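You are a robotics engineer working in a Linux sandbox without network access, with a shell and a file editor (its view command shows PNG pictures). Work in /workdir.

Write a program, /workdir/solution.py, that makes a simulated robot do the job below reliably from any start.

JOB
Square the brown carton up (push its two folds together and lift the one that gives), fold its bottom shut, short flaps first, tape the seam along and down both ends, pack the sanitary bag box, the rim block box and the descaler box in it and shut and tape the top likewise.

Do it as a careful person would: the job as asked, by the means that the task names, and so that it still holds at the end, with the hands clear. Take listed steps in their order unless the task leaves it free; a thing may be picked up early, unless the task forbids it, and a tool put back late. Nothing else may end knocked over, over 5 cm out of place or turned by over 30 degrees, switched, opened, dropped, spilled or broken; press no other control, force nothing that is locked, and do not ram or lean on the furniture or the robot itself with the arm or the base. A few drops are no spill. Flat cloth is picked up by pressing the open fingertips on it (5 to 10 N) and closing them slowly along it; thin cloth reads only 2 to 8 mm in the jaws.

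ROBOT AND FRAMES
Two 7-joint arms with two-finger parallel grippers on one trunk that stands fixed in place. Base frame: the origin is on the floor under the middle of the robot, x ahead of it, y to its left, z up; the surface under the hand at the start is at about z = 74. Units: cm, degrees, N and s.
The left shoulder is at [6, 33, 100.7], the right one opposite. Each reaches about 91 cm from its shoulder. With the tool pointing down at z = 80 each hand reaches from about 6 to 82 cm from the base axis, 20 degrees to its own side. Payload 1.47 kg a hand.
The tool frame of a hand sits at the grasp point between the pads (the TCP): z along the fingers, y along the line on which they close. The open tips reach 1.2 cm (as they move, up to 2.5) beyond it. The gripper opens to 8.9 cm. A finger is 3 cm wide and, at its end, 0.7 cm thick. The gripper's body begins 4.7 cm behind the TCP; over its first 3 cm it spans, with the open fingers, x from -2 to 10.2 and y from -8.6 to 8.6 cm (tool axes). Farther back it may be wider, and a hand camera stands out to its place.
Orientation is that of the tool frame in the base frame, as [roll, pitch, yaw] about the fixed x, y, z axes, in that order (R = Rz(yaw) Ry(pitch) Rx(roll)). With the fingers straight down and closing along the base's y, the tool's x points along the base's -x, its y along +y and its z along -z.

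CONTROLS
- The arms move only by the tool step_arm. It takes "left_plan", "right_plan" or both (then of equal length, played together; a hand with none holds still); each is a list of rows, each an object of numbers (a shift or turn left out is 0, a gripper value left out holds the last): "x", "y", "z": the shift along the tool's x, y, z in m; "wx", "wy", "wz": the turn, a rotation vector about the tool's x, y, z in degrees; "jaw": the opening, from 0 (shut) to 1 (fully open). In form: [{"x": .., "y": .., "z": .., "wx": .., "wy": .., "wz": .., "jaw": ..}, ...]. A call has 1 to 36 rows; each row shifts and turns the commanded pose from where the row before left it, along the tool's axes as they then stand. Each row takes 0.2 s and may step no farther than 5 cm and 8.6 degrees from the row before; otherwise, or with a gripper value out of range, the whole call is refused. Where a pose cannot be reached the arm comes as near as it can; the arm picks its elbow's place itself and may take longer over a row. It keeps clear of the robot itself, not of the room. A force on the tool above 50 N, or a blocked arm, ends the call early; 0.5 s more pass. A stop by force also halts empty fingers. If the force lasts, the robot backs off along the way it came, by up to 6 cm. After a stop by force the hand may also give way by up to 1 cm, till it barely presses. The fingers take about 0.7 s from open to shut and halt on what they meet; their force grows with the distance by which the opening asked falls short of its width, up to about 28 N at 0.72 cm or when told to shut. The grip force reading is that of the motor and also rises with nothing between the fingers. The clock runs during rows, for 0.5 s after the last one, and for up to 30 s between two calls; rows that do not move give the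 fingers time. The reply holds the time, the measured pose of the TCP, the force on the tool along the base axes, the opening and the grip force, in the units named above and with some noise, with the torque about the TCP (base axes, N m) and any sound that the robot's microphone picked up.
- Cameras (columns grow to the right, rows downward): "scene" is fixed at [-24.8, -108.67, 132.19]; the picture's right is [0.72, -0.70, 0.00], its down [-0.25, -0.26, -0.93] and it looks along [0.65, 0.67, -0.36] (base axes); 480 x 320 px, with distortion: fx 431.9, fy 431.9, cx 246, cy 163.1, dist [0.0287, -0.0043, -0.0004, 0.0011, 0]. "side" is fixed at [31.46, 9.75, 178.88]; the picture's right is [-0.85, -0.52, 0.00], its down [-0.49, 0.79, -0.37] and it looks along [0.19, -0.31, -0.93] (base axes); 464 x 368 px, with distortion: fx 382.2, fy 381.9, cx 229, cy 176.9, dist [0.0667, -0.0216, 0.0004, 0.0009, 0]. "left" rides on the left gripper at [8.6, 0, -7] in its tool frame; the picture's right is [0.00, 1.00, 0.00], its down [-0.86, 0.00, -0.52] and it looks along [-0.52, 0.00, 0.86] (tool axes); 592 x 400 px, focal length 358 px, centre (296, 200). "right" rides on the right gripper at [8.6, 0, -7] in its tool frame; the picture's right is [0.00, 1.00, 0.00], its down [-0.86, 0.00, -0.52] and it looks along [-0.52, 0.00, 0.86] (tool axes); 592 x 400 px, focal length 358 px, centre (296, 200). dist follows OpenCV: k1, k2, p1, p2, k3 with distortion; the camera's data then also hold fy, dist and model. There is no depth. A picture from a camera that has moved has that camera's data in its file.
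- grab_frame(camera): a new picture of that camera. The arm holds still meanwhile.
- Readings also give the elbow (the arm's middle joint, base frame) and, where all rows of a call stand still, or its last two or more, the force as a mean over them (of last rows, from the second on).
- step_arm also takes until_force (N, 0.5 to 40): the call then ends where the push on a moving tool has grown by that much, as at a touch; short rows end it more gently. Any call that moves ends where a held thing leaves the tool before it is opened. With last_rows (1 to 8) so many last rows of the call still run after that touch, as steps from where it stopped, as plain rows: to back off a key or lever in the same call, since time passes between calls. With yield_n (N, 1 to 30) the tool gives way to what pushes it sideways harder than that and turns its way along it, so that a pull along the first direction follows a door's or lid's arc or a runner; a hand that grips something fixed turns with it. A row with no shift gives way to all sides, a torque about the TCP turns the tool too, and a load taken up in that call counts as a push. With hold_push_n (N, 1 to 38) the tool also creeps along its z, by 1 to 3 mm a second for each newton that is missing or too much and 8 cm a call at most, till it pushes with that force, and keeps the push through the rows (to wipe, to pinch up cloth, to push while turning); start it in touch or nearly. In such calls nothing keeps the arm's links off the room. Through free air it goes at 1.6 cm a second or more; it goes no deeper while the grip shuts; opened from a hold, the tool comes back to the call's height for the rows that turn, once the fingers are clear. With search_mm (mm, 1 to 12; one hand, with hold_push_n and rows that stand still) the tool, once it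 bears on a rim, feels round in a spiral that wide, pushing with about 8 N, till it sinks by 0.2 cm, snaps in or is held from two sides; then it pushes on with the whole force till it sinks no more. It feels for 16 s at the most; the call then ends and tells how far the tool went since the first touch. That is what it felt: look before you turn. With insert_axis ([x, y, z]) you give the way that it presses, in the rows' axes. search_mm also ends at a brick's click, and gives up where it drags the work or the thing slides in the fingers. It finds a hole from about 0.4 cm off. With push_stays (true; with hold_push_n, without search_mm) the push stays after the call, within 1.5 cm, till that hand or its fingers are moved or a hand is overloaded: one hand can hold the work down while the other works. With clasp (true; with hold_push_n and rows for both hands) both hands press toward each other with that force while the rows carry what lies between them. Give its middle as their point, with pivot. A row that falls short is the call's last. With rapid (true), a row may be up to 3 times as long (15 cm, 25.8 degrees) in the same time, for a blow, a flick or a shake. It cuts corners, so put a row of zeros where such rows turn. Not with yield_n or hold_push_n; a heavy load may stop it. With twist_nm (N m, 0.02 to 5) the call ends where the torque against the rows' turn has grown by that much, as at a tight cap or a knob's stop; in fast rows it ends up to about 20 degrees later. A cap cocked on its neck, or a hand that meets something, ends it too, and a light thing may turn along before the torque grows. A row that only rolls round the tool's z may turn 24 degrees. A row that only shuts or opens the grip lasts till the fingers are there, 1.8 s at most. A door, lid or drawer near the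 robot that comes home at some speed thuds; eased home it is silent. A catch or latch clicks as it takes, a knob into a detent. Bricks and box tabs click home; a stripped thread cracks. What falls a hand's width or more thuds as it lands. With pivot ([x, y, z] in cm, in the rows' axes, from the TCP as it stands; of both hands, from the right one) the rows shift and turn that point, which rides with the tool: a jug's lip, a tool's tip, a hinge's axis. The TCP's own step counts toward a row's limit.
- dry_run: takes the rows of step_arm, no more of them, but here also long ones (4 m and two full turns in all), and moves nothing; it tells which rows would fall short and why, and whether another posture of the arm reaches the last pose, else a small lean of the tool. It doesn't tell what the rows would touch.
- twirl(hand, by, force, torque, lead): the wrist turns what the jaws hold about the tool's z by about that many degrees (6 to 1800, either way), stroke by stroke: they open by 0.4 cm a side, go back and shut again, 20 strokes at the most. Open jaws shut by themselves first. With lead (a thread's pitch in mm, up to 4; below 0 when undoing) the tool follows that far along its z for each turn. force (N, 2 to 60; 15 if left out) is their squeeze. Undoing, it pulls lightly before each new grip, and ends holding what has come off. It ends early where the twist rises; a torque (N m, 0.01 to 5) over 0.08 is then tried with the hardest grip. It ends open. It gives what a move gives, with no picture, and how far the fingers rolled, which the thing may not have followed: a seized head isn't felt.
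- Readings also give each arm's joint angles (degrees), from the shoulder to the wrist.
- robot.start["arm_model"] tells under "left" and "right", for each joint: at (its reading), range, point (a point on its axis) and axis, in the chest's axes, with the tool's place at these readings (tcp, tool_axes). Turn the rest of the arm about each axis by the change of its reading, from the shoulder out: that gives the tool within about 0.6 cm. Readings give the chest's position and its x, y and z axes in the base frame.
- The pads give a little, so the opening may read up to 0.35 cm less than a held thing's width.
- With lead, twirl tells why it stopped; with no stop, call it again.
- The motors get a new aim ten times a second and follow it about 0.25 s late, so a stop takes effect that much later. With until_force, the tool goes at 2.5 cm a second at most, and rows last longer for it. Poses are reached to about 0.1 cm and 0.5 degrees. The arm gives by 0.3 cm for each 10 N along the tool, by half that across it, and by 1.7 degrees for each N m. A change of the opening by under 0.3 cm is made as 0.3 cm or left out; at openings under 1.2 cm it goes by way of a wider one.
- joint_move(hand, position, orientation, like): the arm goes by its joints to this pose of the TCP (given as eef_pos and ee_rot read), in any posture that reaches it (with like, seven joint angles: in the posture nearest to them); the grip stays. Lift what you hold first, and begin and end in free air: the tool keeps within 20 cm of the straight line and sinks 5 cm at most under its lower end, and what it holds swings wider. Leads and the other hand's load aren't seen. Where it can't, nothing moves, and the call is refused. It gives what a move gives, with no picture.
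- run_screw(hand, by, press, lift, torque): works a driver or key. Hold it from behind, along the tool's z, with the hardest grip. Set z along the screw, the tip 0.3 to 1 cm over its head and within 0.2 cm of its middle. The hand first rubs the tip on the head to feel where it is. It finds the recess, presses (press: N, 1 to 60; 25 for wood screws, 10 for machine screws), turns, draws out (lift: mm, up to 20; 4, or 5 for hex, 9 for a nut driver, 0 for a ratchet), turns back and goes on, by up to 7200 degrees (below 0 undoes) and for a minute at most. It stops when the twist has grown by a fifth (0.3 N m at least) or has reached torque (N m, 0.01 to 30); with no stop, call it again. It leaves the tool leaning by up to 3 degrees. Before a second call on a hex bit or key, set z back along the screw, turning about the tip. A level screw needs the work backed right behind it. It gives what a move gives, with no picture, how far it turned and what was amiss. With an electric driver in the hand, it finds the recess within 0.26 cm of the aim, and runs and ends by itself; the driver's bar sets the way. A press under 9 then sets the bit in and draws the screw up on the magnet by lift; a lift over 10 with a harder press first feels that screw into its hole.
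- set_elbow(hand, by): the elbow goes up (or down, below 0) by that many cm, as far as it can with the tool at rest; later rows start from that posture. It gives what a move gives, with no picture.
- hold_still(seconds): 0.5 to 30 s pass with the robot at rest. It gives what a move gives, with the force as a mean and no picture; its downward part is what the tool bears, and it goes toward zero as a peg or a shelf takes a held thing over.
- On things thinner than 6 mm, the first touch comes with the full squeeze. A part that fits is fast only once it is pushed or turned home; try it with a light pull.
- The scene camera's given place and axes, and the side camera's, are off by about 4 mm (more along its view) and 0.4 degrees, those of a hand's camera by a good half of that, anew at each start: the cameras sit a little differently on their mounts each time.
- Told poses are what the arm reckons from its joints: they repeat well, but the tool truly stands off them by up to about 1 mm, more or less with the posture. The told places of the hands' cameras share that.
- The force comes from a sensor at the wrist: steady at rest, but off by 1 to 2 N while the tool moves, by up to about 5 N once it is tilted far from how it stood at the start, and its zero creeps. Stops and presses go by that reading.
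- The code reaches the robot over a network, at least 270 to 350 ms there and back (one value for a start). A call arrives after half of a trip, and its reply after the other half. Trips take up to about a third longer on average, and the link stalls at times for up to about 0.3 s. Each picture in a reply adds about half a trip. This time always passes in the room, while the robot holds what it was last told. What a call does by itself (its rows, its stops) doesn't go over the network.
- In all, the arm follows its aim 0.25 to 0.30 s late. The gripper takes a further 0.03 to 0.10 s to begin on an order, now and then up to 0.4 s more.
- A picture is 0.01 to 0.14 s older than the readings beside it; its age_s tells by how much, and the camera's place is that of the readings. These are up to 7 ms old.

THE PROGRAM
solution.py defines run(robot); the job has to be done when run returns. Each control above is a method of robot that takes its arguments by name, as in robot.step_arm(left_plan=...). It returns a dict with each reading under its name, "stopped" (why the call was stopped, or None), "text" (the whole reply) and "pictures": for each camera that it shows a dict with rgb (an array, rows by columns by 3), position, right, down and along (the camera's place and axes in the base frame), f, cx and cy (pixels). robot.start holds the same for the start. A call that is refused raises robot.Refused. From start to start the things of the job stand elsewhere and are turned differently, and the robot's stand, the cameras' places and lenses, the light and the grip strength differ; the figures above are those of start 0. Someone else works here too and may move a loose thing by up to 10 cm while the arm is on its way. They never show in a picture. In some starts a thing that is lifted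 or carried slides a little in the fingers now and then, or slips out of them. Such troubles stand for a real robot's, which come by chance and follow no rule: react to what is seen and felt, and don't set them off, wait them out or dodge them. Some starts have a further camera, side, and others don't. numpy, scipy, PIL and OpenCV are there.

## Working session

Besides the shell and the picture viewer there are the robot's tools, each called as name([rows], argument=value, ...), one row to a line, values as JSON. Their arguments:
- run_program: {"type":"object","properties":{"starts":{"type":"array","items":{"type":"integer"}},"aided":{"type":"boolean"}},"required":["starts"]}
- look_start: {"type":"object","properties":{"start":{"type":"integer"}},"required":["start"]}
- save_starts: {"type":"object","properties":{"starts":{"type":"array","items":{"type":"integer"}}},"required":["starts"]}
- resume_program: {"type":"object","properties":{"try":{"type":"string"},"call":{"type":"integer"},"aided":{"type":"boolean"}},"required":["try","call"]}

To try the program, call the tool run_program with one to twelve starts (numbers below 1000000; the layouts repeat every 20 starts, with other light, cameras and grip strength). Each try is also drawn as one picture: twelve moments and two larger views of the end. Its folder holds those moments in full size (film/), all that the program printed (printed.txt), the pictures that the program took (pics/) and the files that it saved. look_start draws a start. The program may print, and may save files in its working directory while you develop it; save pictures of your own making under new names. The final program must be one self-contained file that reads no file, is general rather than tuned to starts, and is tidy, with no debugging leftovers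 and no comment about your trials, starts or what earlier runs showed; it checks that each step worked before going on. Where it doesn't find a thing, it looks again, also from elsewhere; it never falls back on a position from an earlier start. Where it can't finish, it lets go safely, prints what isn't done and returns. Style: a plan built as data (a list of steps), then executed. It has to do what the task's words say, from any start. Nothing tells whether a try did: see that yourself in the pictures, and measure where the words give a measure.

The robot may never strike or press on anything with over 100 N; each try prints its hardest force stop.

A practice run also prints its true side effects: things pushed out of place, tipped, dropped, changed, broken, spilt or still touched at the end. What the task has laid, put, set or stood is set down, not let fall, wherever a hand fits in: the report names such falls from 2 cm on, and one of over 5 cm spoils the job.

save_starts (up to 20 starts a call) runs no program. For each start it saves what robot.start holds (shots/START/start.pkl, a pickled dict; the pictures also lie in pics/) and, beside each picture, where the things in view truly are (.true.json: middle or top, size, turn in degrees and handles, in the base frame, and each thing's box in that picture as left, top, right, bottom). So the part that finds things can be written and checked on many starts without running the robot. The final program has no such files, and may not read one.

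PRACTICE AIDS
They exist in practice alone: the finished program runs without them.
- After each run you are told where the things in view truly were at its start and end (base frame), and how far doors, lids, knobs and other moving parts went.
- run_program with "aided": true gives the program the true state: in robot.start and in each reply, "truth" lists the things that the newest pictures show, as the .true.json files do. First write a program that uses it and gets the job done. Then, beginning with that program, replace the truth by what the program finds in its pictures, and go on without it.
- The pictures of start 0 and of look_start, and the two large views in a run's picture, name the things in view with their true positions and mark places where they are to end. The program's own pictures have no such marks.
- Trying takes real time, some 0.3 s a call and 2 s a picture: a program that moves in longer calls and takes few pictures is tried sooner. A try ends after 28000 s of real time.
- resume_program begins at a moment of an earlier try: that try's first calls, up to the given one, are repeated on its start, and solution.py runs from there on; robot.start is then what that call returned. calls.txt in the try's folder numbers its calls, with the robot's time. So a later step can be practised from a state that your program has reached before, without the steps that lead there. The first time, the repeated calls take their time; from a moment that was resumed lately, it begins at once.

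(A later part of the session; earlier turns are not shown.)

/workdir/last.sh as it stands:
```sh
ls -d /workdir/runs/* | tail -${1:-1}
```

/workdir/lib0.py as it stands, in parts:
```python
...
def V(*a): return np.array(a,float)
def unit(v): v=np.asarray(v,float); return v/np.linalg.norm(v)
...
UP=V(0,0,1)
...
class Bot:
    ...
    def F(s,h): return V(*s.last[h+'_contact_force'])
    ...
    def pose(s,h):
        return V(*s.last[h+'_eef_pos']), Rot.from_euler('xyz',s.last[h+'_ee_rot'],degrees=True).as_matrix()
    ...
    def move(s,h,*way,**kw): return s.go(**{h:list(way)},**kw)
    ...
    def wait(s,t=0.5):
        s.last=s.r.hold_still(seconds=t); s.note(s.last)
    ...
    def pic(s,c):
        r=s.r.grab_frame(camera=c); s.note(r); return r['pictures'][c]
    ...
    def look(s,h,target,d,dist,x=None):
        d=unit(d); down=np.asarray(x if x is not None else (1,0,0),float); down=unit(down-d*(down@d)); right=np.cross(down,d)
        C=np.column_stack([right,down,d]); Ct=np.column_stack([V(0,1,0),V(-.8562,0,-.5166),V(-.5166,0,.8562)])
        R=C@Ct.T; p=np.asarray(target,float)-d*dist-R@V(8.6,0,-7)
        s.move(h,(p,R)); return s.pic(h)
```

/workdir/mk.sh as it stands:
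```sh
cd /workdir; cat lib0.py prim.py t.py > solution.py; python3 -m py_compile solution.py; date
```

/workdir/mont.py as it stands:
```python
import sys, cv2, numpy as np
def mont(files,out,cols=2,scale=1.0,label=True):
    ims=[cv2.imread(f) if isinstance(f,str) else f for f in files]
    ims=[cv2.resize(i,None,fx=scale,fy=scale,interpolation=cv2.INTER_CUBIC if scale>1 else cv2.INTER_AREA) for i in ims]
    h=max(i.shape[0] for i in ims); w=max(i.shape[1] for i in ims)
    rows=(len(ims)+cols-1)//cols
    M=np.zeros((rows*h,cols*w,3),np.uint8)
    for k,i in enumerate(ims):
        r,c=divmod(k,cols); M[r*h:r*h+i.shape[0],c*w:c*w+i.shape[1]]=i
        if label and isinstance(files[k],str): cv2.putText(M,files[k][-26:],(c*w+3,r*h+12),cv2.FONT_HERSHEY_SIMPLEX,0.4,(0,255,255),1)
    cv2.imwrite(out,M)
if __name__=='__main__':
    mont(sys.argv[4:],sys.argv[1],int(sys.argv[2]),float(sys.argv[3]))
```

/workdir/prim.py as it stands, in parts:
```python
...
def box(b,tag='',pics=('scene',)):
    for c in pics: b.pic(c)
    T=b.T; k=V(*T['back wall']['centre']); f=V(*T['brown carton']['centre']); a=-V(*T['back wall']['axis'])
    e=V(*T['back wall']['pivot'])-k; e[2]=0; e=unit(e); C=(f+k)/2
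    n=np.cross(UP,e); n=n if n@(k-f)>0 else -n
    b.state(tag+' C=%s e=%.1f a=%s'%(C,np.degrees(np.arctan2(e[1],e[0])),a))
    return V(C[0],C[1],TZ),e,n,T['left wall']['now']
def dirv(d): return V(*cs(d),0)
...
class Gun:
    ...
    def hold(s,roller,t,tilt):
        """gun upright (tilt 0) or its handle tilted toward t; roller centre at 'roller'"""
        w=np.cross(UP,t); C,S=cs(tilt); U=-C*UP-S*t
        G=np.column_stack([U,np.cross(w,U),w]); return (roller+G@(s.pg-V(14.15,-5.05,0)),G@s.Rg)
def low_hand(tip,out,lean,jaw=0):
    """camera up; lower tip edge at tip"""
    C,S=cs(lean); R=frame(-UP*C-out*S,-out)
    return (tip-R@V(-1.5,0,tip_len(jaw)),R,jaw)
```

resume_program(try="033_start1", call=147, aided=true)

```text
start 1: the program crashed; ended at 377 s after 21 calls; force stops 0; side effects: stock gun is still touched; picture: runs/034_start1/film.png
truly, at the start (base frame, cm): brown carton middle [47.6, -11.6, 74.2], turned -108.0 degrees; sanitary bag box middle [58.8, 11.9, 75.4], turned 88.0 degrees; brown carton inside top [43.4, -10.2, 82.8], turned -108.0 degrees; rim block box middle [33.9, 16.1, 76.0], turned 83.0 degrees; descaler box middle [44.2, 9.6, 76.3], turned 77.0 degrees; brown carton left bottom flap middle [40.2, -5.4, 74.9], turned to 0.0 degrees (shut 90.0, open 0.0); brown carton back wall middle [42.4, -27.7, 75.2], turned to 178.0 degrees (shut 90.0, open 0.0); brown carton left wall middle [48.7, -8.2, 74.9], turned to 2.0 degrees (shut 90.0, open 0.0); brown carton back bottom flap middle [33.4, -24.8, 75.2], turned to 0.0 degrees (shut 90.0, open 0.0); brown carton back top flap middle [51.3, -30.6, 75.2], turned to 0.0 degrees (shut 90.0, open 0.0); brown carton front bottom flap middle [38.7, -8.7, 74.2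], turned to 0.0 degrees (shut 90.0, open 0.0); brown carton left top flap middle [57.3, -11.0, 74.9], turned to 0.0 degrees (shut 90.0, open 0.0); brown carton front top flap middle [56.6, -14.5, 74.2], turned to 0.0 degrees (shut 90.0, open 0.0); red tape gun middle [50.7, -53.5, 76.9], turned -4.0 degrees
truly, at the end (base frame, cm): brown carton middle [41.3, -10.7, 87.6], turned -156.0 degrees; sanitary bag box middle [58.8, 11.9, 75.4], turned 88.0 degrees; brown carton inside top [44.8, -18.6, 92.1], turned -156.0 degrees; rim block box middle [33.9, 16.1, 76.0], turned 83.0 degrees; descaler box middle [44.2, 9.6, 76.3], turned 77.0 degrees; red tape gun middle [31.2, -36.9, 115.8], turned 24.0 degrees; brown carton right bottom flap middle [37.4, -22.1, 91.9], turned to 95.5 degrees (shut 90.0, open 0.0); brown carton right wall middle [33.5, -23.8, 87.6], turned to 88.0 degrees (shut 90.0, open 0.0); brown carton front bottom flap middle [43.0, -14.6, 92.7], turned to 90.4 degrees (shut 90.0, open 0.0); brown carton back bottom flap middle [46.1, -22.8, 92.7], turned to 90.4 degrees (shut 90.0, open 0.0); brown carton left bottom flap middle [51.7, -15.4, 92.0], turned to 94.7 degrees (shut 90.0, open 0.0); brown carton right top flap middle [33.5, -23.7, 78.7], turned to -0.1 degrees (shut 90.0, open 0.0); brown carton back wall middle [47.9, -26.8, 87.6], turned to 92.0 degrees (shut 90.0, open 0.0); brown carton front top flap middle [41.3, -10.8, 78.3], turned to 1.4 degrees (shut 90.0, open 0.0); brown carton left wall middle [55.7, -13.7, 87.6], turned to 88.0 degrees (shut 90.0, open 0.0); brown carton left top flap middle [55.8, -13.7, 78.7], turned to -1.2 degrees (shut 90.0, open 0.0)
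truly, parts that move: brown carton left bottom flap turns from 90 (shut) to 0 (open) degrees: 0 at the start, 0 to 94.7 on the way, 94.7 at the end; brown carton back wall turns from 90 (shut) to 0 (open) degrees: 178 at the start, 92 to 178 on the way, 92 at the end; brown carton left wall turns from 90 (shut) to 0 (open) degrees: 2 at the start, 2 to 88 on the way, 88 at the end; brown carton back bottom flap turns from 90 (shut) to 0 (open) degrees: 0 at the start, 0 to 90.5 on the way, 90.4 at the end; brown carton back top flap turns from 90 (shut) to 0 (open) degrees: 0 at the start, 0 to 0 on the way, 0 at the end; brown carton front bottom flap turns from 90 (shut) to 0 (open) degrees: 0 at the start, 0 to 90.4 on the way, 90.4 at the end; brown carton left top flap turns from 90 (shut) to 0 (open) degrees: 0 at the start, -1.2 to 0 on the way, -1.2 at the end; brown carton front top flap turns from 90 (shut) to 0 (open) degrees: 0 at the start, -1.4 to 3.9 on the way, 1.4 at the end
.4 None [] []
top [13.59  0.05 18.03] F e/n/z -0.4 -0.0 0.4 [ 0.3  0.  17.2] [42.0, -11.9] 90.4 90.4 None [] ['heard: rip']
top [13.47  0.19 17.02] F e/n/z 4.2 -0.5 1.0 [ 0.3  0.  17.2] [42.0, -11.9] 90.4 90.4 None [] ['heard: rip']
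top [13.26  0.09 15.31] F e/n/z 6.7 -0.3 1.2 [ 1.1  0.3 17.4] [42.1, -11.8] 90.4 90.4 None [] []
top [13.07  0.01 13.72] F e/n/z 7.8 -0.4 1.1 [ 2.3  0.1 17.2] [42.2, -11.8] 90.4 90.4 None [] ['heard: rip']
top [12.94  0.07 12.25] F e/n/z 7.2 -0.0 1.3 [ 2.3  0.5 17.2] [42.2, -11.7] 90.4 90.4 None [] []
cut [12.89 -0.05 12.49] F e/n/z 3.9 0.1 0.9 [ 1.5  1.3 17.8] [42.2, -11.7] 90.4 90.4 None [] []
cut [13.13 -0.06 12.66] F e/n/z 9.5 -0.8 4.3 [ 2.3  0.9 17.6] [42.2, -11.7] 90.4 90.4 None [] ['heard: snap']
cut [13.35  0.01 12.87] F e/n/z 16.0 1.0 10.2 [ 5.3  2.7 17. ] [42.4, -11.5] 90.4 90.4 None [] []
off [16.28  0.   13.77] F e/n/z 0.1 -0.0 0.2 [ 5.3  2.3 17.1] [42.4, -11.5] 90.4 90.4 None [] []
off [16.11 10.06 27.8 ] F e/n/z -0.3 0.0 0.0 [ 5.4  2.  17. ] [42.4, -11.5] 90.4 90.4 None [] []
Traceback (most recent call last):
  File "solution.py", line 217, in run
    b.move('left',L(4,-12,8)); b.look('left',top+12*e,unit(-e*0.6+0.5*n-UP*0.8),30,n)
                               ~~~~~~^^^^^^^^^^^^^^^^^^^^^^^^^^^^^^^^^^^^^^^^^^^^^^^^
  File "solution.py", line 116, in look
    s.move(h,(p,R)); return s.pic(h)
    ~~~~~~^^^^^^^^^
  File "solution.py", line 94, in move
    def move(s,h,*way,**kw): return s.go(**{h:list(way)},**kw)
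                                    ~~~~^^^^^^^^^^^^^^^^^^^^^^
  File "solution.py", line 90, in go
    if s.miss>2.5 and not s.last['stopped'] and 'hold_push_n' not in kw: raise RuntimeError(f'{h} fell short by {s.miss:.1f} q={s.q(h)} '+s.last['text'][:300])
                                                                         ^^^^^^^^^^^^^^^^^^^^^^^^^^^^^^^^^^^^^^^^^^^^^^^^^^^^^^^^^^^^^^^^^^^^^^^^^^^^^^^^^^^^^^
RuntimeError: left fell short by 8.8 q=[ 98.6  37.6  -9.9  75.8 118.2 -74.7 -17.3] clock: 376.9
left_eef_pos: [27.61, -18.23, 106.03]
left_ee_rot: [120.5, -31.8, 67.9]
left_contact_force: [0.2, 0.3, -0.4]
left_ft_torque: [-0.03, -0.02, -0.07]
left_gripper_width: 0.0
left_grasp_force: 21.0
left_joint angles: [98.6, 37.6, -9.9, 75.8, 118.2, -74.7, -17.3]
left_elbow: [3.6, 11.1, 120.
```

```bash
cd /workdir; head -8 runs/034*/printed.txt; D=$(sh last.sh); python3 - <<EOF
import cv2,glob
from mont import mont
fs=sorted(glob.glob('$D/pics/*.png'))
fs=[f for f in fs if '/000_' not in f][1:]
print(fs)
a=cv2.imread(fs[0])[90:290,170:420]; b=cv2.imread(fs[1])[20:220,90:340]
mont([a,b],'v/a.png',2,2.6)
EOF
```

```text
lift [-0.92  0.21 20.05] F e/n/z -0.5 -1.1 11.0 [-1.1 -2.3  4.5] [41.8, -11.6] 90.4 90.5 None [] []
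hold [-0.97  0.43 20.05] F e/n/z -0.6 0.7 10.1 [-1.8  0.3 17.5] [41.9, -11.9] 90.4 90.5 None [] []
top [ 4.1   0.34 20.02] F e/n/z -0.5 0.1 6.4 [-1.7 -0.1 17.7] [41.9, -12.0] 90.4 90.5 None [] ['heard: rip, rip, rip']
top [ 8.17  0.27 19.98] F e/n/z -0.6 0.1 4.2 [-1.5 -0.3 17.4] [41.9, -12.0] 90.4 90.4 None [] ['heard: rip']
top [12.07  0.27 19.94] F e/n/z -0.5 -0.2 5.2 [-1.5 -0.8 17.4] [41.9, -12.0] 90.4 90.4 None [] ['heard: rip']
top [12.8   0.1  19.76] F e/n/z 1.2 -0.1 10.3 [-1.2 -0.9 17.3] [41.9, -12.0] 90.4 90.4 None [] []
top [13.59  0.05 18.03] F e/n/z -0.4 -0.0 0.4 [ 0.3  0.  17.2] [42.0, -11.9] 90.4 90.4 None [] ['heard: rip']
top [13.47  0.19 17.02] F e/n/z 4.2 -0.5 1.0 [ 0.3  0.  17.2] [42.0, -11.9] 90.4 90.4 None [] ['heard: rip']
['/workdir/runs/034_start1/pics/214_scene.png', '/workdir/runs/034_start1/pics/215_side.png']
```

View /workdir/v/a.png

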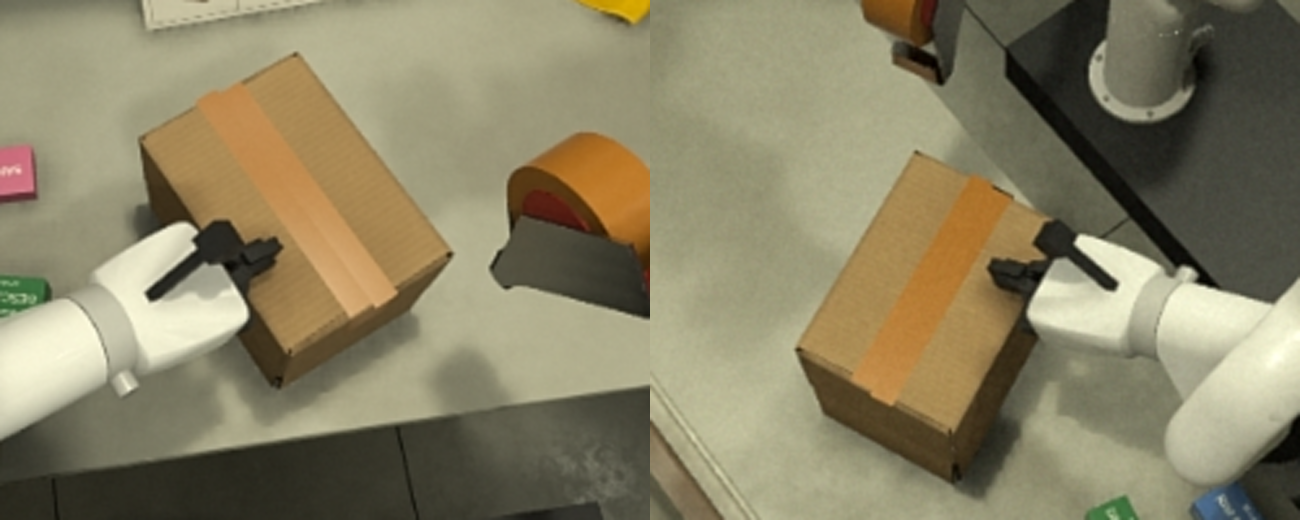

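```bash
cd /workdir
sed -n 133,137p runs/033*/calls.txt
cat > t.py <<'EOF'
def run(robot):
    b=Bot(robot); b.quiet=True
    C=V(45.3,-20.0,74); e=dirv(-157); n=np.cross(UP,e); top=C+UP*18.9
    T=8; G=Gun(V(0,0,0),0,44.9,(-5.63,-0.15))
    def roller():
        p,R=b.pose('right'); x=p+R@G.Rg.T@(V(14.15,-5.05,0)-G.pg)-C; return V(x@e,x@n,x[2])
    b.wait(); F0=b.F('right'); b.pic('scene')
    def rep(s): 
        d=b.F('right')-F0; print(s,roller(),'F %.1f %.1f %.1f'%(d@e,d@n,d[2]),b.T['brown carton']['centre'][:2],b.T['front bottom flap']['now'],b.last['stopped'] and b.last['stopped'][:20],[l[7:] for l in b.last['text'].split('\n') if 'hear' in l])
    L=lambda s,a,z: low_hand(top+s*e+a*n+z*UP,-n,66)
    b.move('left',L(8,0.4,-1.2),step=0.5); rep('hold')
    def go(*ks):
        for s,z,t in ks: b.go(right=G.hold(C+s*e+z*UP,e,t),step=0.6,turn=4); rep('')
    go((-14,11.5,5),(-12.7,11.5,5),(-12.4,12.3,5),(-12.1,13.1,5),(-11.8,14,5),(-11.8,16,8),(-12,18.3,8),(-12.8,19.6,8),(-12.4,20.2,8),(-11.3,19.7,8),(-1,19.7,8))
    b.pic('side')
    b.move('left',L(8,0.7,1.5),L(4,-5.5,1.5),L(4,-5.5,-1.2),step=1)
    go((11.5,19.7,45),(13,19.4,55),(13.2,18.6,60),(12.3,17.5,60),(12,15,60),(12,12,60),(12.1,12,50),(12.4,12,44),(16,13,44))
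    b.go(right=G.hold(C+10*e+14*n+28*UP,e,35),step=2,turn=4)
    b.move('left',L(4,-8,8)); b.pic('side')
    b.look('left',top+12*e-4*UP,unit(-e*0.6+0.7*n-UP*0.5),28,-UP)
EOF
sh mk.sh
```

```text
133 315.8 s hold_still
134 316.1 s grab_frame
135 317.7 s step_arm
136 318.7 s step_arm
137 320.6 s hold_still
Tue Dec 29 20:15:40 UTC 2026
```

resume_program(try="032_start1", call=132, aided=true)

```text
start 1: the program ran to its end; ended at 376 s after 31 calls; force stops 1, the hardest at 68 N; side effects: stock gun is still touched; picture: runs/035_start1/film.png
truly, at the start (base frame, cm): brown carton middle [47.6, -11.6, 74.2], turned -108.0 degrees; sanitary bag box middle [58.8, 11.9, 75.4], turned 88.0 degrees; brown carton inside top [43.4, -10.2, 82.8], turned -108.0 degrees; rim block box middle [33.9, 16.1, 76.0], turned 83.0 degrees; descaler box middle [44.2, 9.6, 76.3], turned 77.0 degrees; brown carton left bottom flap middle [40.2, -5.4, 74.9], turned to 0.0 degrees (shut 90.0, open 0.0); brown carton back wall middle [42.4, -27.7, 75.2], turned to 178.0 degrees (shut 90.0, open 0.0); brown carton left wall middle [48.7, -8.2, 74.9], turned to 2.0 degrees (shut 90.0, open 0.0); brown carton back bottom flap middle [33.4, -24.8, 75.2], turned to 0.0 degrees (shut 90.0, open 0.0); brown carton back top flap middle [51.3, -30.6, 75.2], turned to 0.0 degrees (shut 90.0, open 0.0); brown carton front bottom flap middle [38.7, -8.7, 74.2], turned to 0.0 degrees (shut 90.0, open 0.0); brown carton left top flap middle [57.3, -11.0, 74.9], turned to 0.0 degrees (shut 90.0, open 0.0); brown carton front top flap middle [56.6, -14.5, 74.2], turned to 0.0 degrees (shut 90.0, open 0.0); red tape gun middle [50.7, -53.5, 76.9], turned -4.0 degrees
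truly, at the end (base frame, cm): brown carton middle [42.8, -11.2, 87.6], turned -152.0 degrees; sanitary bag box middle [58.8, 11.9, 75.4], turned 88.0 degrees; brown carton inside top [46.9, -18.8, 92.1], turned -152.0 degrees; rim block box middle [33.9, 16.1, 76.0], turned 83.0 degrees; descaler box middle [44.2, 9.6, 76.3], turned 77.0 degrees; red tape gun middle [37.6, -38.6, 117.1], turned 17.0 degrees; brown carton right wall middle [35.9, -24.7, 87.6], turned to 88.2 degrees (shut 90.0, open 0.0); brown carton right bottom flap middle [39.8, -22.8, 91.9], turned to 96.1 degrees (shut 90.0, open 0.0); brown carton right top flap middle [35.9, -24.7, 78.7], turned to -0.1 degrees (shut 90.0, open 0.0); brown carton front bottom flap middle [44.8, -15.0, 92.7], turned to 90.4 degrees (shut 90.0, open 0.0); brown carton front top flap middle [42.8, -11.1, 78.3], turned to -0.5 degrees (shut 90.0, open 0.0); brown carton back bottom flap middle [48.5, -22.9, 92.7], turned to 90.4 degrees (shut 90.0, open 0.0); brown carton back wall middle [50.5, -26.7, 87.6], turned to 91.8 degrees (shut 90.0, open 0.0); brown carton left bottom flap middle [53.6, -15.1, 92.0], turned to 94.9 degrees (shut 90.0, open 0.0); brown carton left wall middle [57.4, -13.2, 87.6], turned to 88.2 degrees (shut 90.0, open 0.0); brown carton left top flap middle [57.5, -13.2, 78.7], turned to -1.2 degrees (shut 90.0, open 0.0)
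truly, parts that move: brown carton left bottom flap turns from 90 (shut) to 0 (open) degrees: 0 at the start, 0 to 95.1 on the way, 94.9 at the end; brown carton back wall turns from 90 (shut) to 0 (open) degrees: 178 at the start, 91.8 to 178 on the way, 91.8 at the end; brown carton left wall turns from 90 (shut) to 0 (open) degrees: 2 at the start, 2 to 88.2 on the way, 88.2 at the end; brown carton back bottom flap turns from 90 (shut) to 0 (open) degrees: 0 at the start, 0 to 90.5 on the way, 90.4 at the end; brown carton back top flap turns from 90 (shut) to 0 (open) degrees: 0 at the start, 0 to 0 on the way, 0 at the end; brown carton front bottom flap turns from 90 (shut) to 0 (open) degrees: 0 at the start, 0 to 90.5 on the way, 90.4 at the end; brown carton left top flap turns from 90 (shut) to 0 (open) degrees: 0 at the start, -1.2 to 0 on the way, -1.2 at the end; brown carton front top flap turns from 90 (shut) to 0 (open) degrees: 0 at the start, -1.4 to 3.9 on the way, -0.5 at the end
hold [-14.79   0.25  13.51] F 0.0 0.0 0.0 [41.8, -11.6] 86.9 None []
 [-13.97   0.11  11.52] F 0.1 0.1 0.5 [41.8, -11.6] 86.9 None []
 [-13.19   0.09  11.5 ] F -3.8 -0.1 0.3 [41.8, -11.6] 86.9 None []
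 [-13.09   0.05  12.34] F -4.5 0.4 -0.3 [41.8, -11.6] 86.9 None []
 [-13.03   0.03  13.11] F -5.7 -0.2 -0.7 [41.8, -11.6] 86.9 None []
 [-12.93   0.08  14.08] F -6.9 -0.0 -0.7 [41.8, -11.6] 86.9 None ['rip']
 [-12.84   0.06  16.13] F -6.7 0.3 -0.5 [41.8, -11.6] 87.0 None ['rip']
 [-12.85   0.16  18.41] F -5.5 0.4 0.2 [41.8, -11.6] 87.0 None ['rip']
 [-12.72  -0.01  19.53] F -0.6 -0.1 0.3 [41.8, -11.6] 87.0 None []
 [-12.36   0.    20.25] F -0.5 -0.2 0.9 [41.8, -11.6] 87.0 None []
 [-12.26   0.04  20.1 ] F -5.6 -0.1 5.3 [41.8, -11.6] 87.8 None ['rip']
 [-0.87  0.07 20.07] F -0.7 -0.4 8.1 [41.8, -11.6] 90.4 None ['rip, rip, rip']
 [11.63  0.01 19.92] F -0.4 0.1 3.1 [41.9, -12.0] 90.4 None ['rip']
 [13.38 -0.03 19.32] F 0.7 -0.2 1.4 [41.9, -12.0] 90.4 None []
 [13.33  0.27 19.39] F 4.7 -0.9 8.1 [41.9, -12.0] 90.4 None []
 [12.71  0.45 19.15] F 19.6 -0.8 21.5 [42.4, -11.6] 90.4 None []
 [12.11  0.47 17.75] F 26.8 -1.5 30.0 [42.6, -11.2] 90.4 None []
 [11.78  0.13 17.18] F -1.2 -0.5 0.0 [42.8, -11.2] 90.4 stopped in row 4 (ri []
 [12.34  0.25 11.82] F -0.2 0.1 0.5 [42.8, -11.2] 90.4 None []
 [12.51  0.17 11.89] F -0.1 -0.1 0.4 [42.8, -11.2] 90.4 None []
 [16.25  0.19 12.92] F -0.4 -0.1 0.3 [42.8, -11.2] 90.4 None []
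```

```bash
cd /workdir; D=$(sh last.sh); python3 - <<EOF
import cv2,glob
from mont import mont
fs=sorted(glob.glob('$D/pics/*.png'))
fs=[f for f in fs if '/000_' not in f][1:]
print(fs)
a=cv2.resize(cv2.imread(fs[1])[40:220,110:290],None,fx=3,fy=3,interpolation=cv2.INTER_CUBIC); b=cv2.imread(fs[2])
mont([a,b],'v/a.png',2,1)
EOF
```

```text
['/workdir/runs/035_start1/pics/180_scene.png', '/workdir/runs/035_start1/pics/194_side.png', '/workdir/runs/035_start1/pics/209_side.png', '/workdir/runs/035_start1/pics/212_left.png']
```

View /workdir/v/a.png

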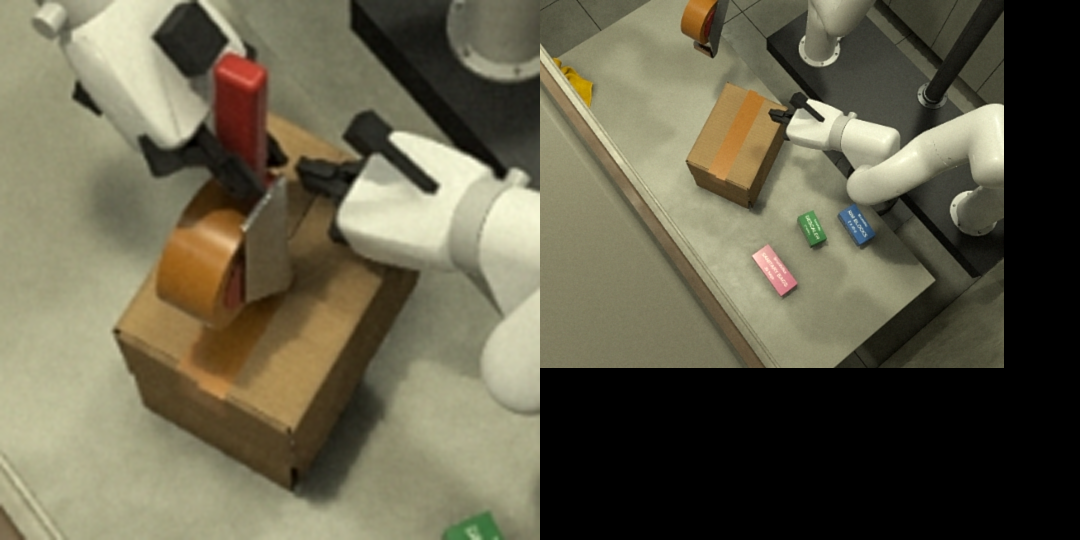

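```bash
cd /workdir; python3 - <<EOF
import cv2,glob,numpy as np
from mont import mont
def en(f,box,k):
    a=cv2.imread(f)[box[1]:box[3],box[0]:box[2]].astype(float); a=cv2.GaussianBlur(a,(0,0),0.7); a=cv2.resize(a,None,fx=k,fy=k,interpolation=cv2.INTER_CUBIC)
    r=(a[...,2]-a[...,0])/(a[...,2]+5); return cv2.applyColorMap(np.clip((r-0.3)*500,0,255).astype(np.uint8),cv2.COLORMAP_TURBO)
mont([en('runs/035_start1/pics/209_side.png',(130,75,260,215),3),en('runs/034_start1/pics/215_side.png',(130,75,260,215),3),en('runs/034_start1/pics/214_scene.png',(210,100,350,250),2.8),cv2.imread('runs/035_start1/pics/212_left.png')],'v/a.png',2,1)
EOF
```

```text
(no output)
```

View /workdir/v/a.png

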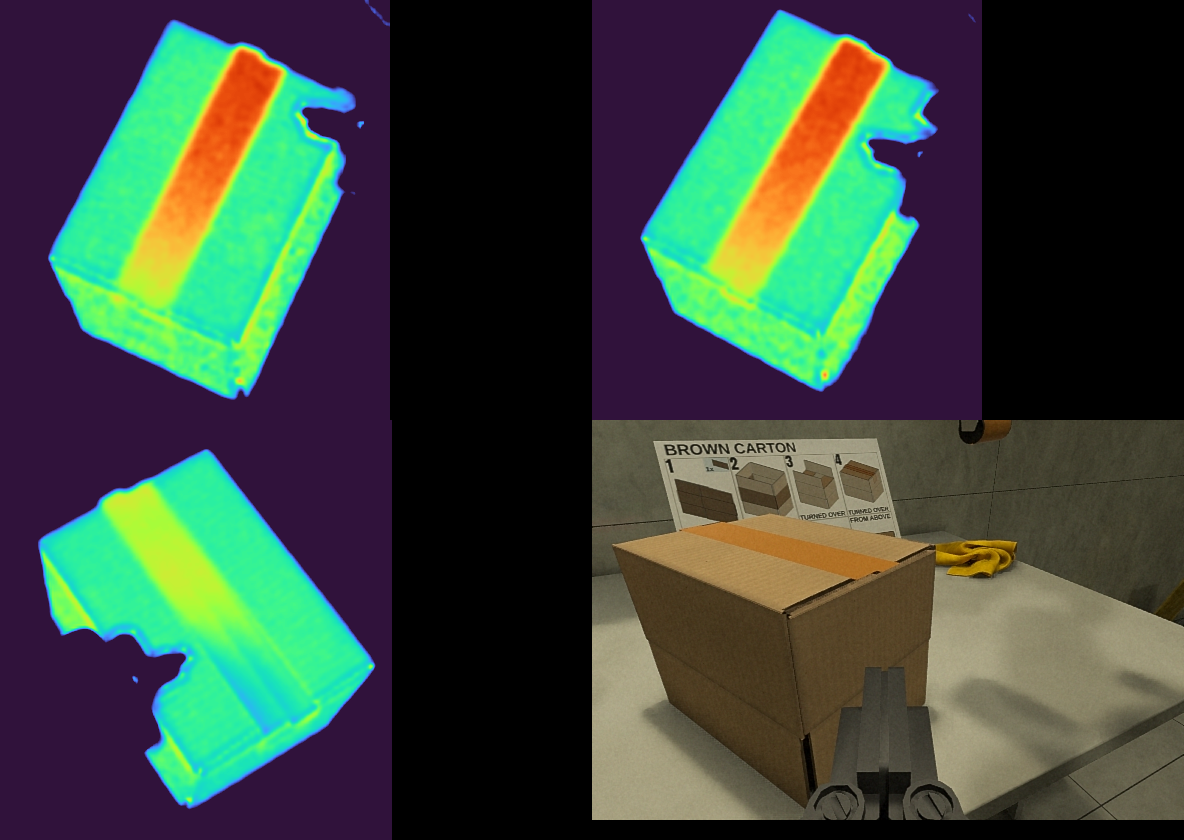

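```bash
cd /workdir; tail -4 runs/035*/calls.txt; tail -5 runs/034*/calls.txt
cat > t.py <<'EOF'
def run(robot):
    b=Bot(robot); b.quiet=True
    C=V(45.3,-20.0,74); e=dirv(-157); n=np.cross(UP,e); top=C+UP*18.9
    L=lambda s,a,z: low_hand(top+s*e+a*n+z*UP,-n,66)
    b.move('left',L(4,-8,8))
    b.look('left',top+12*e-4*UP,unit(-e*0.6+0.7*n-UP*0.5),28,-UP)
    b.move('left',L(0,-18,8))
    b.look('left',top-12*e-4*UP,unit(e*0.35+0.7*n-UP*0.4),26,-UP)
EOF
sh mk.sh
```

```text
160 371.8 s step_arm
161 372.1 s grab_frame
162 375.5 s step_arm
163 375.8 s grab_frame
164 370.8 s step_arm
165 371.1 s grab_frame
166 371.6 s grab_frame
167 373.4 s step_arm
168 376.9 s step_arm
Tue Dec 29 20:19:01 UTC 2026
```

resume_program(try="034_start1", call=166, aided=true)

```text
start 1: the program ran to its end; ended at 383 s after 6 calls; force stops 0; side effects: stock gun is still touched; picture: runs/036_start1/film.png
truly, at the start (base frame, cm): brown carton middle [47.6, -11.6, 74.2], turned -108.0 degrees; sanitary bag box middle [58.8, 11.9, 75.4], turned 88.0 degrees; brown carton inside top [43.4, -10.2, 82.8], turned -108.0 degrees; rim block box middle [33.9, 16.1, 76.0], turned 83.0 degrees; descaler box middle [44.2, 9.6, 76.3], turned 77.0 degrees; brown carton left bottom flap middle [40.2, -5.4, 74.9], turned to 0.0 degrees (shut 90.0, open 0.0); brown carton back wall middle [42.4, -27.7, 75.2], turned to 178.0 degrees (shut 90.0, open 0.0); brown carton left wall middle [48.7, -8.2, 74.9], turned to 2.0 degrees (shut 90.0, open 0.0); brown carton back bottom flap middle [33.4, -24.8, 75.2], turned to 0.0 degrees (shut 90.0, open 0.0); brown carton back top flap middle [51.3, -30.6, 75.2], turned to 0.0 degrees (shut 90.0, open 0.0); brown carton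 front bottom flap middle [38.7, -8.7, 74.2], turned to 0.0 degrees (shut 90.0, open 0.0); brown carton left top flap middle [57.3, -11.0, 74.9], turned to 0.0 degrees (shut 90.0, open 0.0); brown carton front top flap middle [56.6, -14.5, 74.2], turned to 0.0 degrees (shut 90.0, open 0.0); red tape gun middle [50.7, -53.5, 76.9], turned -4.0 degrees
truly, at the end (base frame, cm): brown carton middle [41.5, -11.3, 87.6], turned -155.0 degrees; sanitary bag box middle [58.8, 11.9, 75.4], turned 88.0 degrees; brown carton inside top [45.1, -19.1, 92.1], turned -155.0 degrees; rim block box middle [33.9, 16.1, 76.0], turned 83.0 degrees; descaler box middle [44.2, 9.6, 76.3], turned 77.0 degrees; red tape gun middle [30.8, -37.1, 116.3], turned 21.0 degrees; brown carton front bottom flap middle [43.3, -15.2, 92.7], turned to 90.4 degrees (shut 90.0, open 0.0); brown carton left bottom flap middle [52.0, -15.9, 92.0], turned to 94.7 degrees (shut 90.0, open 0.0); brown carton left wall middle [56.0, -14.2, 87.6], turned to 88.0 degrees (shut 90.0, open 0.0); brown carton back bottom flap middle [46.4, -23.3, 92.7], turned to 90.4 degrees (shut 90.0, open 0.0); brown carton right bottom flap middle [37.7, -22.7, 91.9], turned to 95.5 degrees (shut 90.0, open 0.0); brown carton front top flap middle [41.6, -11.4, 78.3], turned to 1.6 degrees (shut 90.0, open 0.0); brown carton left top flap middle [56.0, -14.2, 78.7], turned to -1.2 degrees (shut 90.0, open 0.0); brown carton right wall middle [33.8, -24.3, 87.6], turned to 88.0 degrees (shut 90.0, open 0.0); brown carton back wall middle [48.2, -27.3, 87.6], turned to 92.0 degrees (shut 90.0, open 0.0); brown carton right top flap middle [33.8, -24.3, 78.7], turned to -0.1 degrees (shut 90.0, open 0.0)
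truly, parts that move: brown carton left bottom flap turns from 90 (shut) to 0 (open) degrees: 0 at the start, 0 to 94.7 on the way, 94.7 at the end; brown carton back wall turns from 90 (shut) to 0 (open) degrees: 178 at the start, 92 to 178 on the way, 92 at the end; brown carton left wall turns from 90 (shut) to 0 (open) degrees: 2 at the start, 2 to 88 on the way, 88 at the end; brown carton back bottom flap turns from 90 (shut) to 0 (open) degrees: 0 at the start, 0 to 90.5 on the way, 90.4 at the end; brown carton back top flap turns from 90 (shut) to 0 (open) degrees: 0 at the start, 0 to 0 on the way, 0 at the end; brown carton front bottom flap turns from 90 (shut) to 0 (open) degrees: 0 at the start, 0 to 90.4 on the way, 90.4 at the end; brown carton left top flap turns from 90 (shut) to 0 (open) degrees: 0 at the start, -1.2 to 0 on the way, -1.2 at the end; brown carton front top flap turns from 90 (shut) to 0 (open) degrees: 0 at the start, 0 to 3.9 on the way, 1.6 at the end
```

resume_program(try="035_start1", call=161, aided=true)

```text
start 1: the program ran to its end; ended at 382 s after 6 calls; force stops 1, the hardest at 68 N; side effects: stock gun is still touched; picture: runs/037_start1/film.png
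truly, at the start (base frame, cm): brown carton middle [47.6, -11.6, 74.2], turned -108.0 degrees; sanitary bag box middle [58.8, 11.9, 75.4], turned 88.0 degrees; brown carton inside top [43.4, -10.2, 82.8], turned -108.0 degrees; rim block box middle [33.9, 16.1, 76.0], turned 83.0 degrees; descaler box middle [44.2, 9.6, 76.3], turned 77.0 degrees; brown carton left bottom flap middle [40.2, -5.4, 74.9], turned to 0.0 degrees (shut 90.0, open 0.0); brown carton back wall middle [42.4, -27.7, 75.2], turned to 178.0 degrees (shut 90.0, open 0.0); brown carton left wall middle [48.7, -8.2, 74.9], turned to 2.0 degrees (shut 90.0, open 0.0); brown carton back bottom flap middle [33.4, -24.8, 75.2], turned to 0.0 degrees (shut 90.0, open 0.0); brown carton back top flap middle [51.3, -30.6, 75.2], turned to 0.0 degrees (shut 90.0, open 0.0); brown carton front bottom flap middle [38.7, -8.7, 74.2], turned to 0.0 degrees (shut 90.0, open 0.0); brown carton left top flap middle [57.3, -11.0, 74.9], turned to 0.0 degrees (shut 90.0, open 0.0); brown carton front top flap middle [56.6, -14.5, 74.2], turned to 0.0 degrees (shut 90.0, open 0.0); red tape gun middle [50.7, -53.5, 76.9], turned -4.0 degrees
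truly, at the end (base frame, cm): brown carton middle [42.8, -11.2, 87.6], turned -152.0 degrees; sanitary bag box middle [58.8, 11.9, 75.4], turned 88.0 degrees; brown carton inside top [46.9, -18.8, 92.1], turned -152.0 degrees; rim block box middle [33.9, 16.1, 76.0], turned 83.0 degrees; descaler box middle [44.2, 9.6, 76.3], turned 77.0 degrees; red tape gun middle [37.6, -38.4, 116.9], turned 21.0 degrees; brown carton front bottom flap middle [44.8, -15.0, 92.7], turned to 90.4 degrees (shut 90.0, open 0.0); brown carton left bottom flap middle [53.6, -15.1, 92.0], turned to 94.9 degrees (shut 90.0, open 0.0); brown carton left wall middle [57.4, -13.2, 87.6], turned to 88.2 degrees (shut 90.0, open 0.0); brown carton right bottom flap middle [39.8, -22.8, 91.9], turned to 96.1 degrees (shut 90.0, open 0.0); brown carton back bottom flap middle [48.5, -22.9, 92.7], turned to 90.4 degrees (shut 90.0, open 0.0); brown carton front top flap middle [42.8, -11.1, 78.3], turned to -0.5 degrees (shut 90.0, open 0.0); brown carton right wall middle [35.9, -24.7, 87.6], turned to 88.2 degrees (shut 90.0, open 0.0); brown carton left top flap middle [57.5, -13.2, 78.7], turned to -1.2 degrees (shut 90.0, open 0.0); brown carton back wall middle [50.5, -26.7, 87.6], turned to 91.8 degrees (shut 90.0, open 0.0); brown carton right top flap middle [35.9, -24.7, 78.7], turned to -0.1 degrees (shut 90.0, open 0.0)
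truly, parts that move: brown carton left bottom flap turns from 90 (shut) to 0 (open) degrees: 0 at the start, 0 to 95.1 on the way, 94.9 at the end; brown carton back wall turns from 90 (shut) to 0 (open) degrees: 178 at the start, 91.8 to 178 on the way, 91.8 at the end; brown carton left wall turns from 90 (shut) to 0 (open) degrees: 2 at the start, 2 to 88.2 on the way, 88.2 at the end; brown carton back bottom flap turns from 90 (shut) to 0 (open) degrees: 0 at the start, 0 to 90.5 on the way, 90.4 at the end; brown carton back top flap turns from 90 (shut) to 0 (open) degrees: 0 at the start, 0 to 0 on the way, 0 at the end; brown carton front bottom flap turns from 90 (shut) to 0 (open) degrees: 0 at the start, 0 to 90.5 on the way, 90.4 at the end; brown carton left top flap turns from 90 (shut) to 0 (open) degrees: 0 at the start, -1.2 to 0 on the way, -1.2 at the end; brown carton front top flap turns from 90 (shut) to 0 (open) degrees: 0 at the start, -1.4 to 3.9 on the way, -0.5 at the end
```

```bash
cd /workdir; python3 - <<EOF
import cv2,glob,numpy as np
from mont import mont
fs=[f for r in ('036','037') for f in sorted(glob.glob(f'runs/{r}_start1/pics/*left.png')) if '/000_' not in f]
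mont([np.clip(cv2.imread(f).astype(float)*1.5,0,255).astype(np.uint8) for f in fs],'v/a.png',2,1)
EOF
```

```text
(no output)
```

View /workdir/v/a.png

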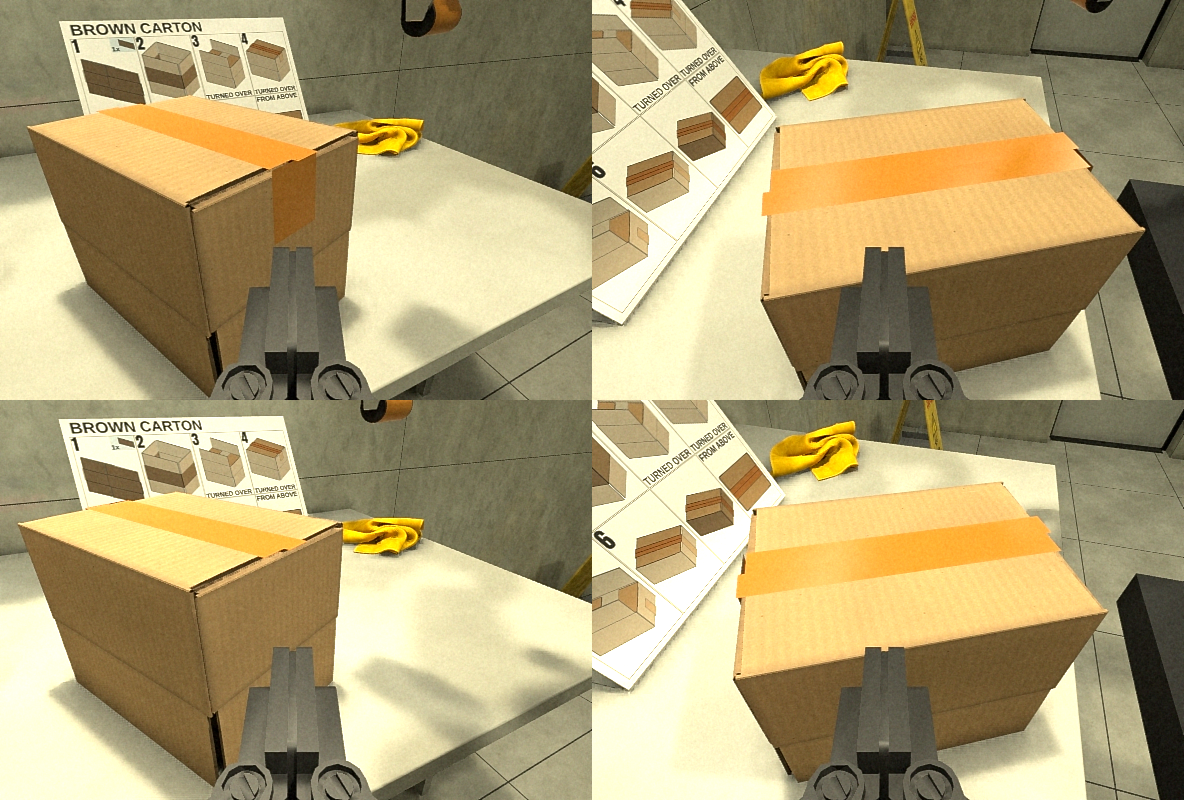

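```bash
cd /workdir; python3 - <<EOF
import cv2,glob,numpy as np
from mont import mont
def en(f,box,k):
    a=cv2.imread(f)[box[1]:box[3],box[0]:box[2]].astype(float); a=cv2.resize(a,None,fx=k,fy=k,interpolation=cv2.INTER_CUBIC)
    return np.clip(a*2.5,0,255).astype(np.uint8)
mont([en('runs/035_start1/pics/209_side.png',(135,145,230,215),6),en('runs/034_start1/pics/215_side.png',(135,145,230,215),6)],'v/a.png',2,1)
EOF
```

```text
(no output)
```

View /workdir/v/a.png

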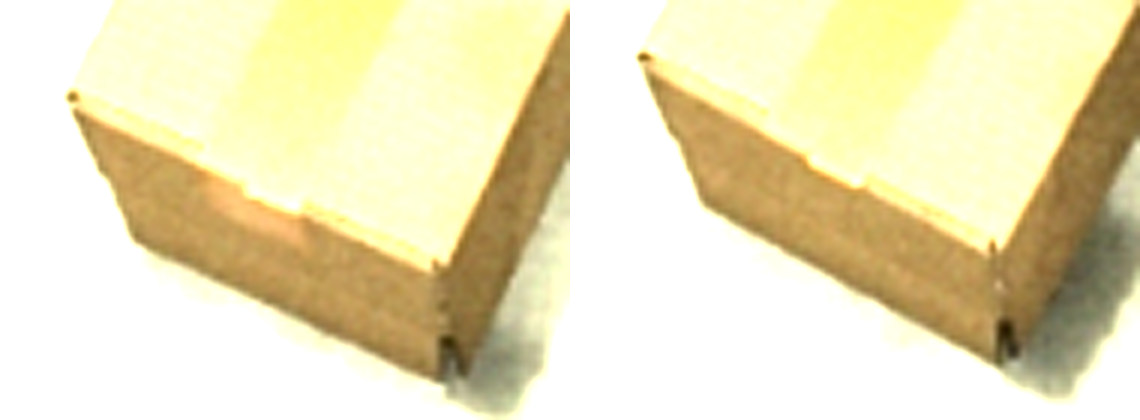

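```bash
cd /workdir
cat > lay.py <<'EOF'
import json,glob,numpy as np,cv2
np.set_printoptions(precision=1,suppress=True)
def load(k):
    T={}
    for f in glob.glob(f'shots/{k}/pics/*.true.json'):
        d=json.load(open(f)); d=d if isinstance(d,list) else d.get('things',d)
        for t in d: T[t['name']]=t
    return T
def rect(c,yaw,a,b):
    u=np.array([np.cos(np.radians(yaw)),np.sin(np.radians(yaw))]); v=np.array([-u[1],u[0]]); return [np.array(c[:2])+u*i+v*j for i,j in ((a[0],b[0]),(a[1],b[0]),(a[1],b[1]),(a[0],b[1]))]
if __name__=='__main__':
  M=np.full((4*260,5*300,3),255,np.uint8)
  for k in range(20):
    T=load(k); r,c=divmod(k,5); P=lambda p:(int(c*300+120-p[1]*2.6),int(r*260+250-p[0]*3+0)) if 0 else (int(c*300+105-p[1]*2.6),int(r*260+245-p[0]*2.6))
    def poly(q,col): cv2.polylines(M,[np.array([P(p) for p in q])],True,col,1,cv2.LINE_AA)
    t=T['brown carton']; poly(rect(t['centre'],t['yaw'],(-12,29),(-13.6,13.6)),(0,80,160)); poly(rect(t['centre'],t['yaw'],(-15,-12),(-3.2,3.2)),(0,0,0)); poly(rect(t['centre'],t['yaw'],(29,32),(-3.2,3.2)),(0,0,0))
    for n,col in (('sanitary bag box',(200,0,255)),('rim block box',(255,0,0)),('descaler box',(0,160,0))):
        if n in T: g=T[n]; s=g['size']; poly(rect(g['centre'],g['yaw'],(-s[0]/2,s[0]/2),(-s[1]/2,s[1]/2)),col)
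    if 'red tape gun' in T:
        g=T['red tape gun']; poly(rect(g['centre'],g['yaw'],(-15.3,-2.3),(-2.8,-.8)),(0,0,255)); cv2.circle(M,P(rect(g['centre'],g['yaw'],(3.65,0),(.8,0))[0]),14,(0,0,255),1); cv2.circle(M,P(rect(g['centre'],g['yaw'],(14.15,0),(-5.05,0))[0]),3,(0,0,0),-1)
    for s in (33,-33): cv2.circle(M,P((6,s)),16,(128,128,128),1)
    cv2.putText(M,str(k),(c*300+5,r*260+20),0,0.6,(0,0,0),1)
  cv2.imwrite('v/a.png',M)
EOF
python3 lay.py
```

```text
Traceback (most recent call last):
  File "/workdir/lay.py", line 16, in <module>
    t=T['brown carton']; poly(rect(t['centre'],t['yaw'],(-12,29),(-13.6,13.6)),(0,80,160)); poly(rect(t['centre'],t['yaw'],(-15,-12),(-3.2,3.2)),(0,0,0)); poly(rect(t['centre'],t['yaw'],(29,32),(-3.2,3.2)),(0,0,0))
      ~^^^^^^^^^^^^^^^^
KeyError: 'brown carton'
```

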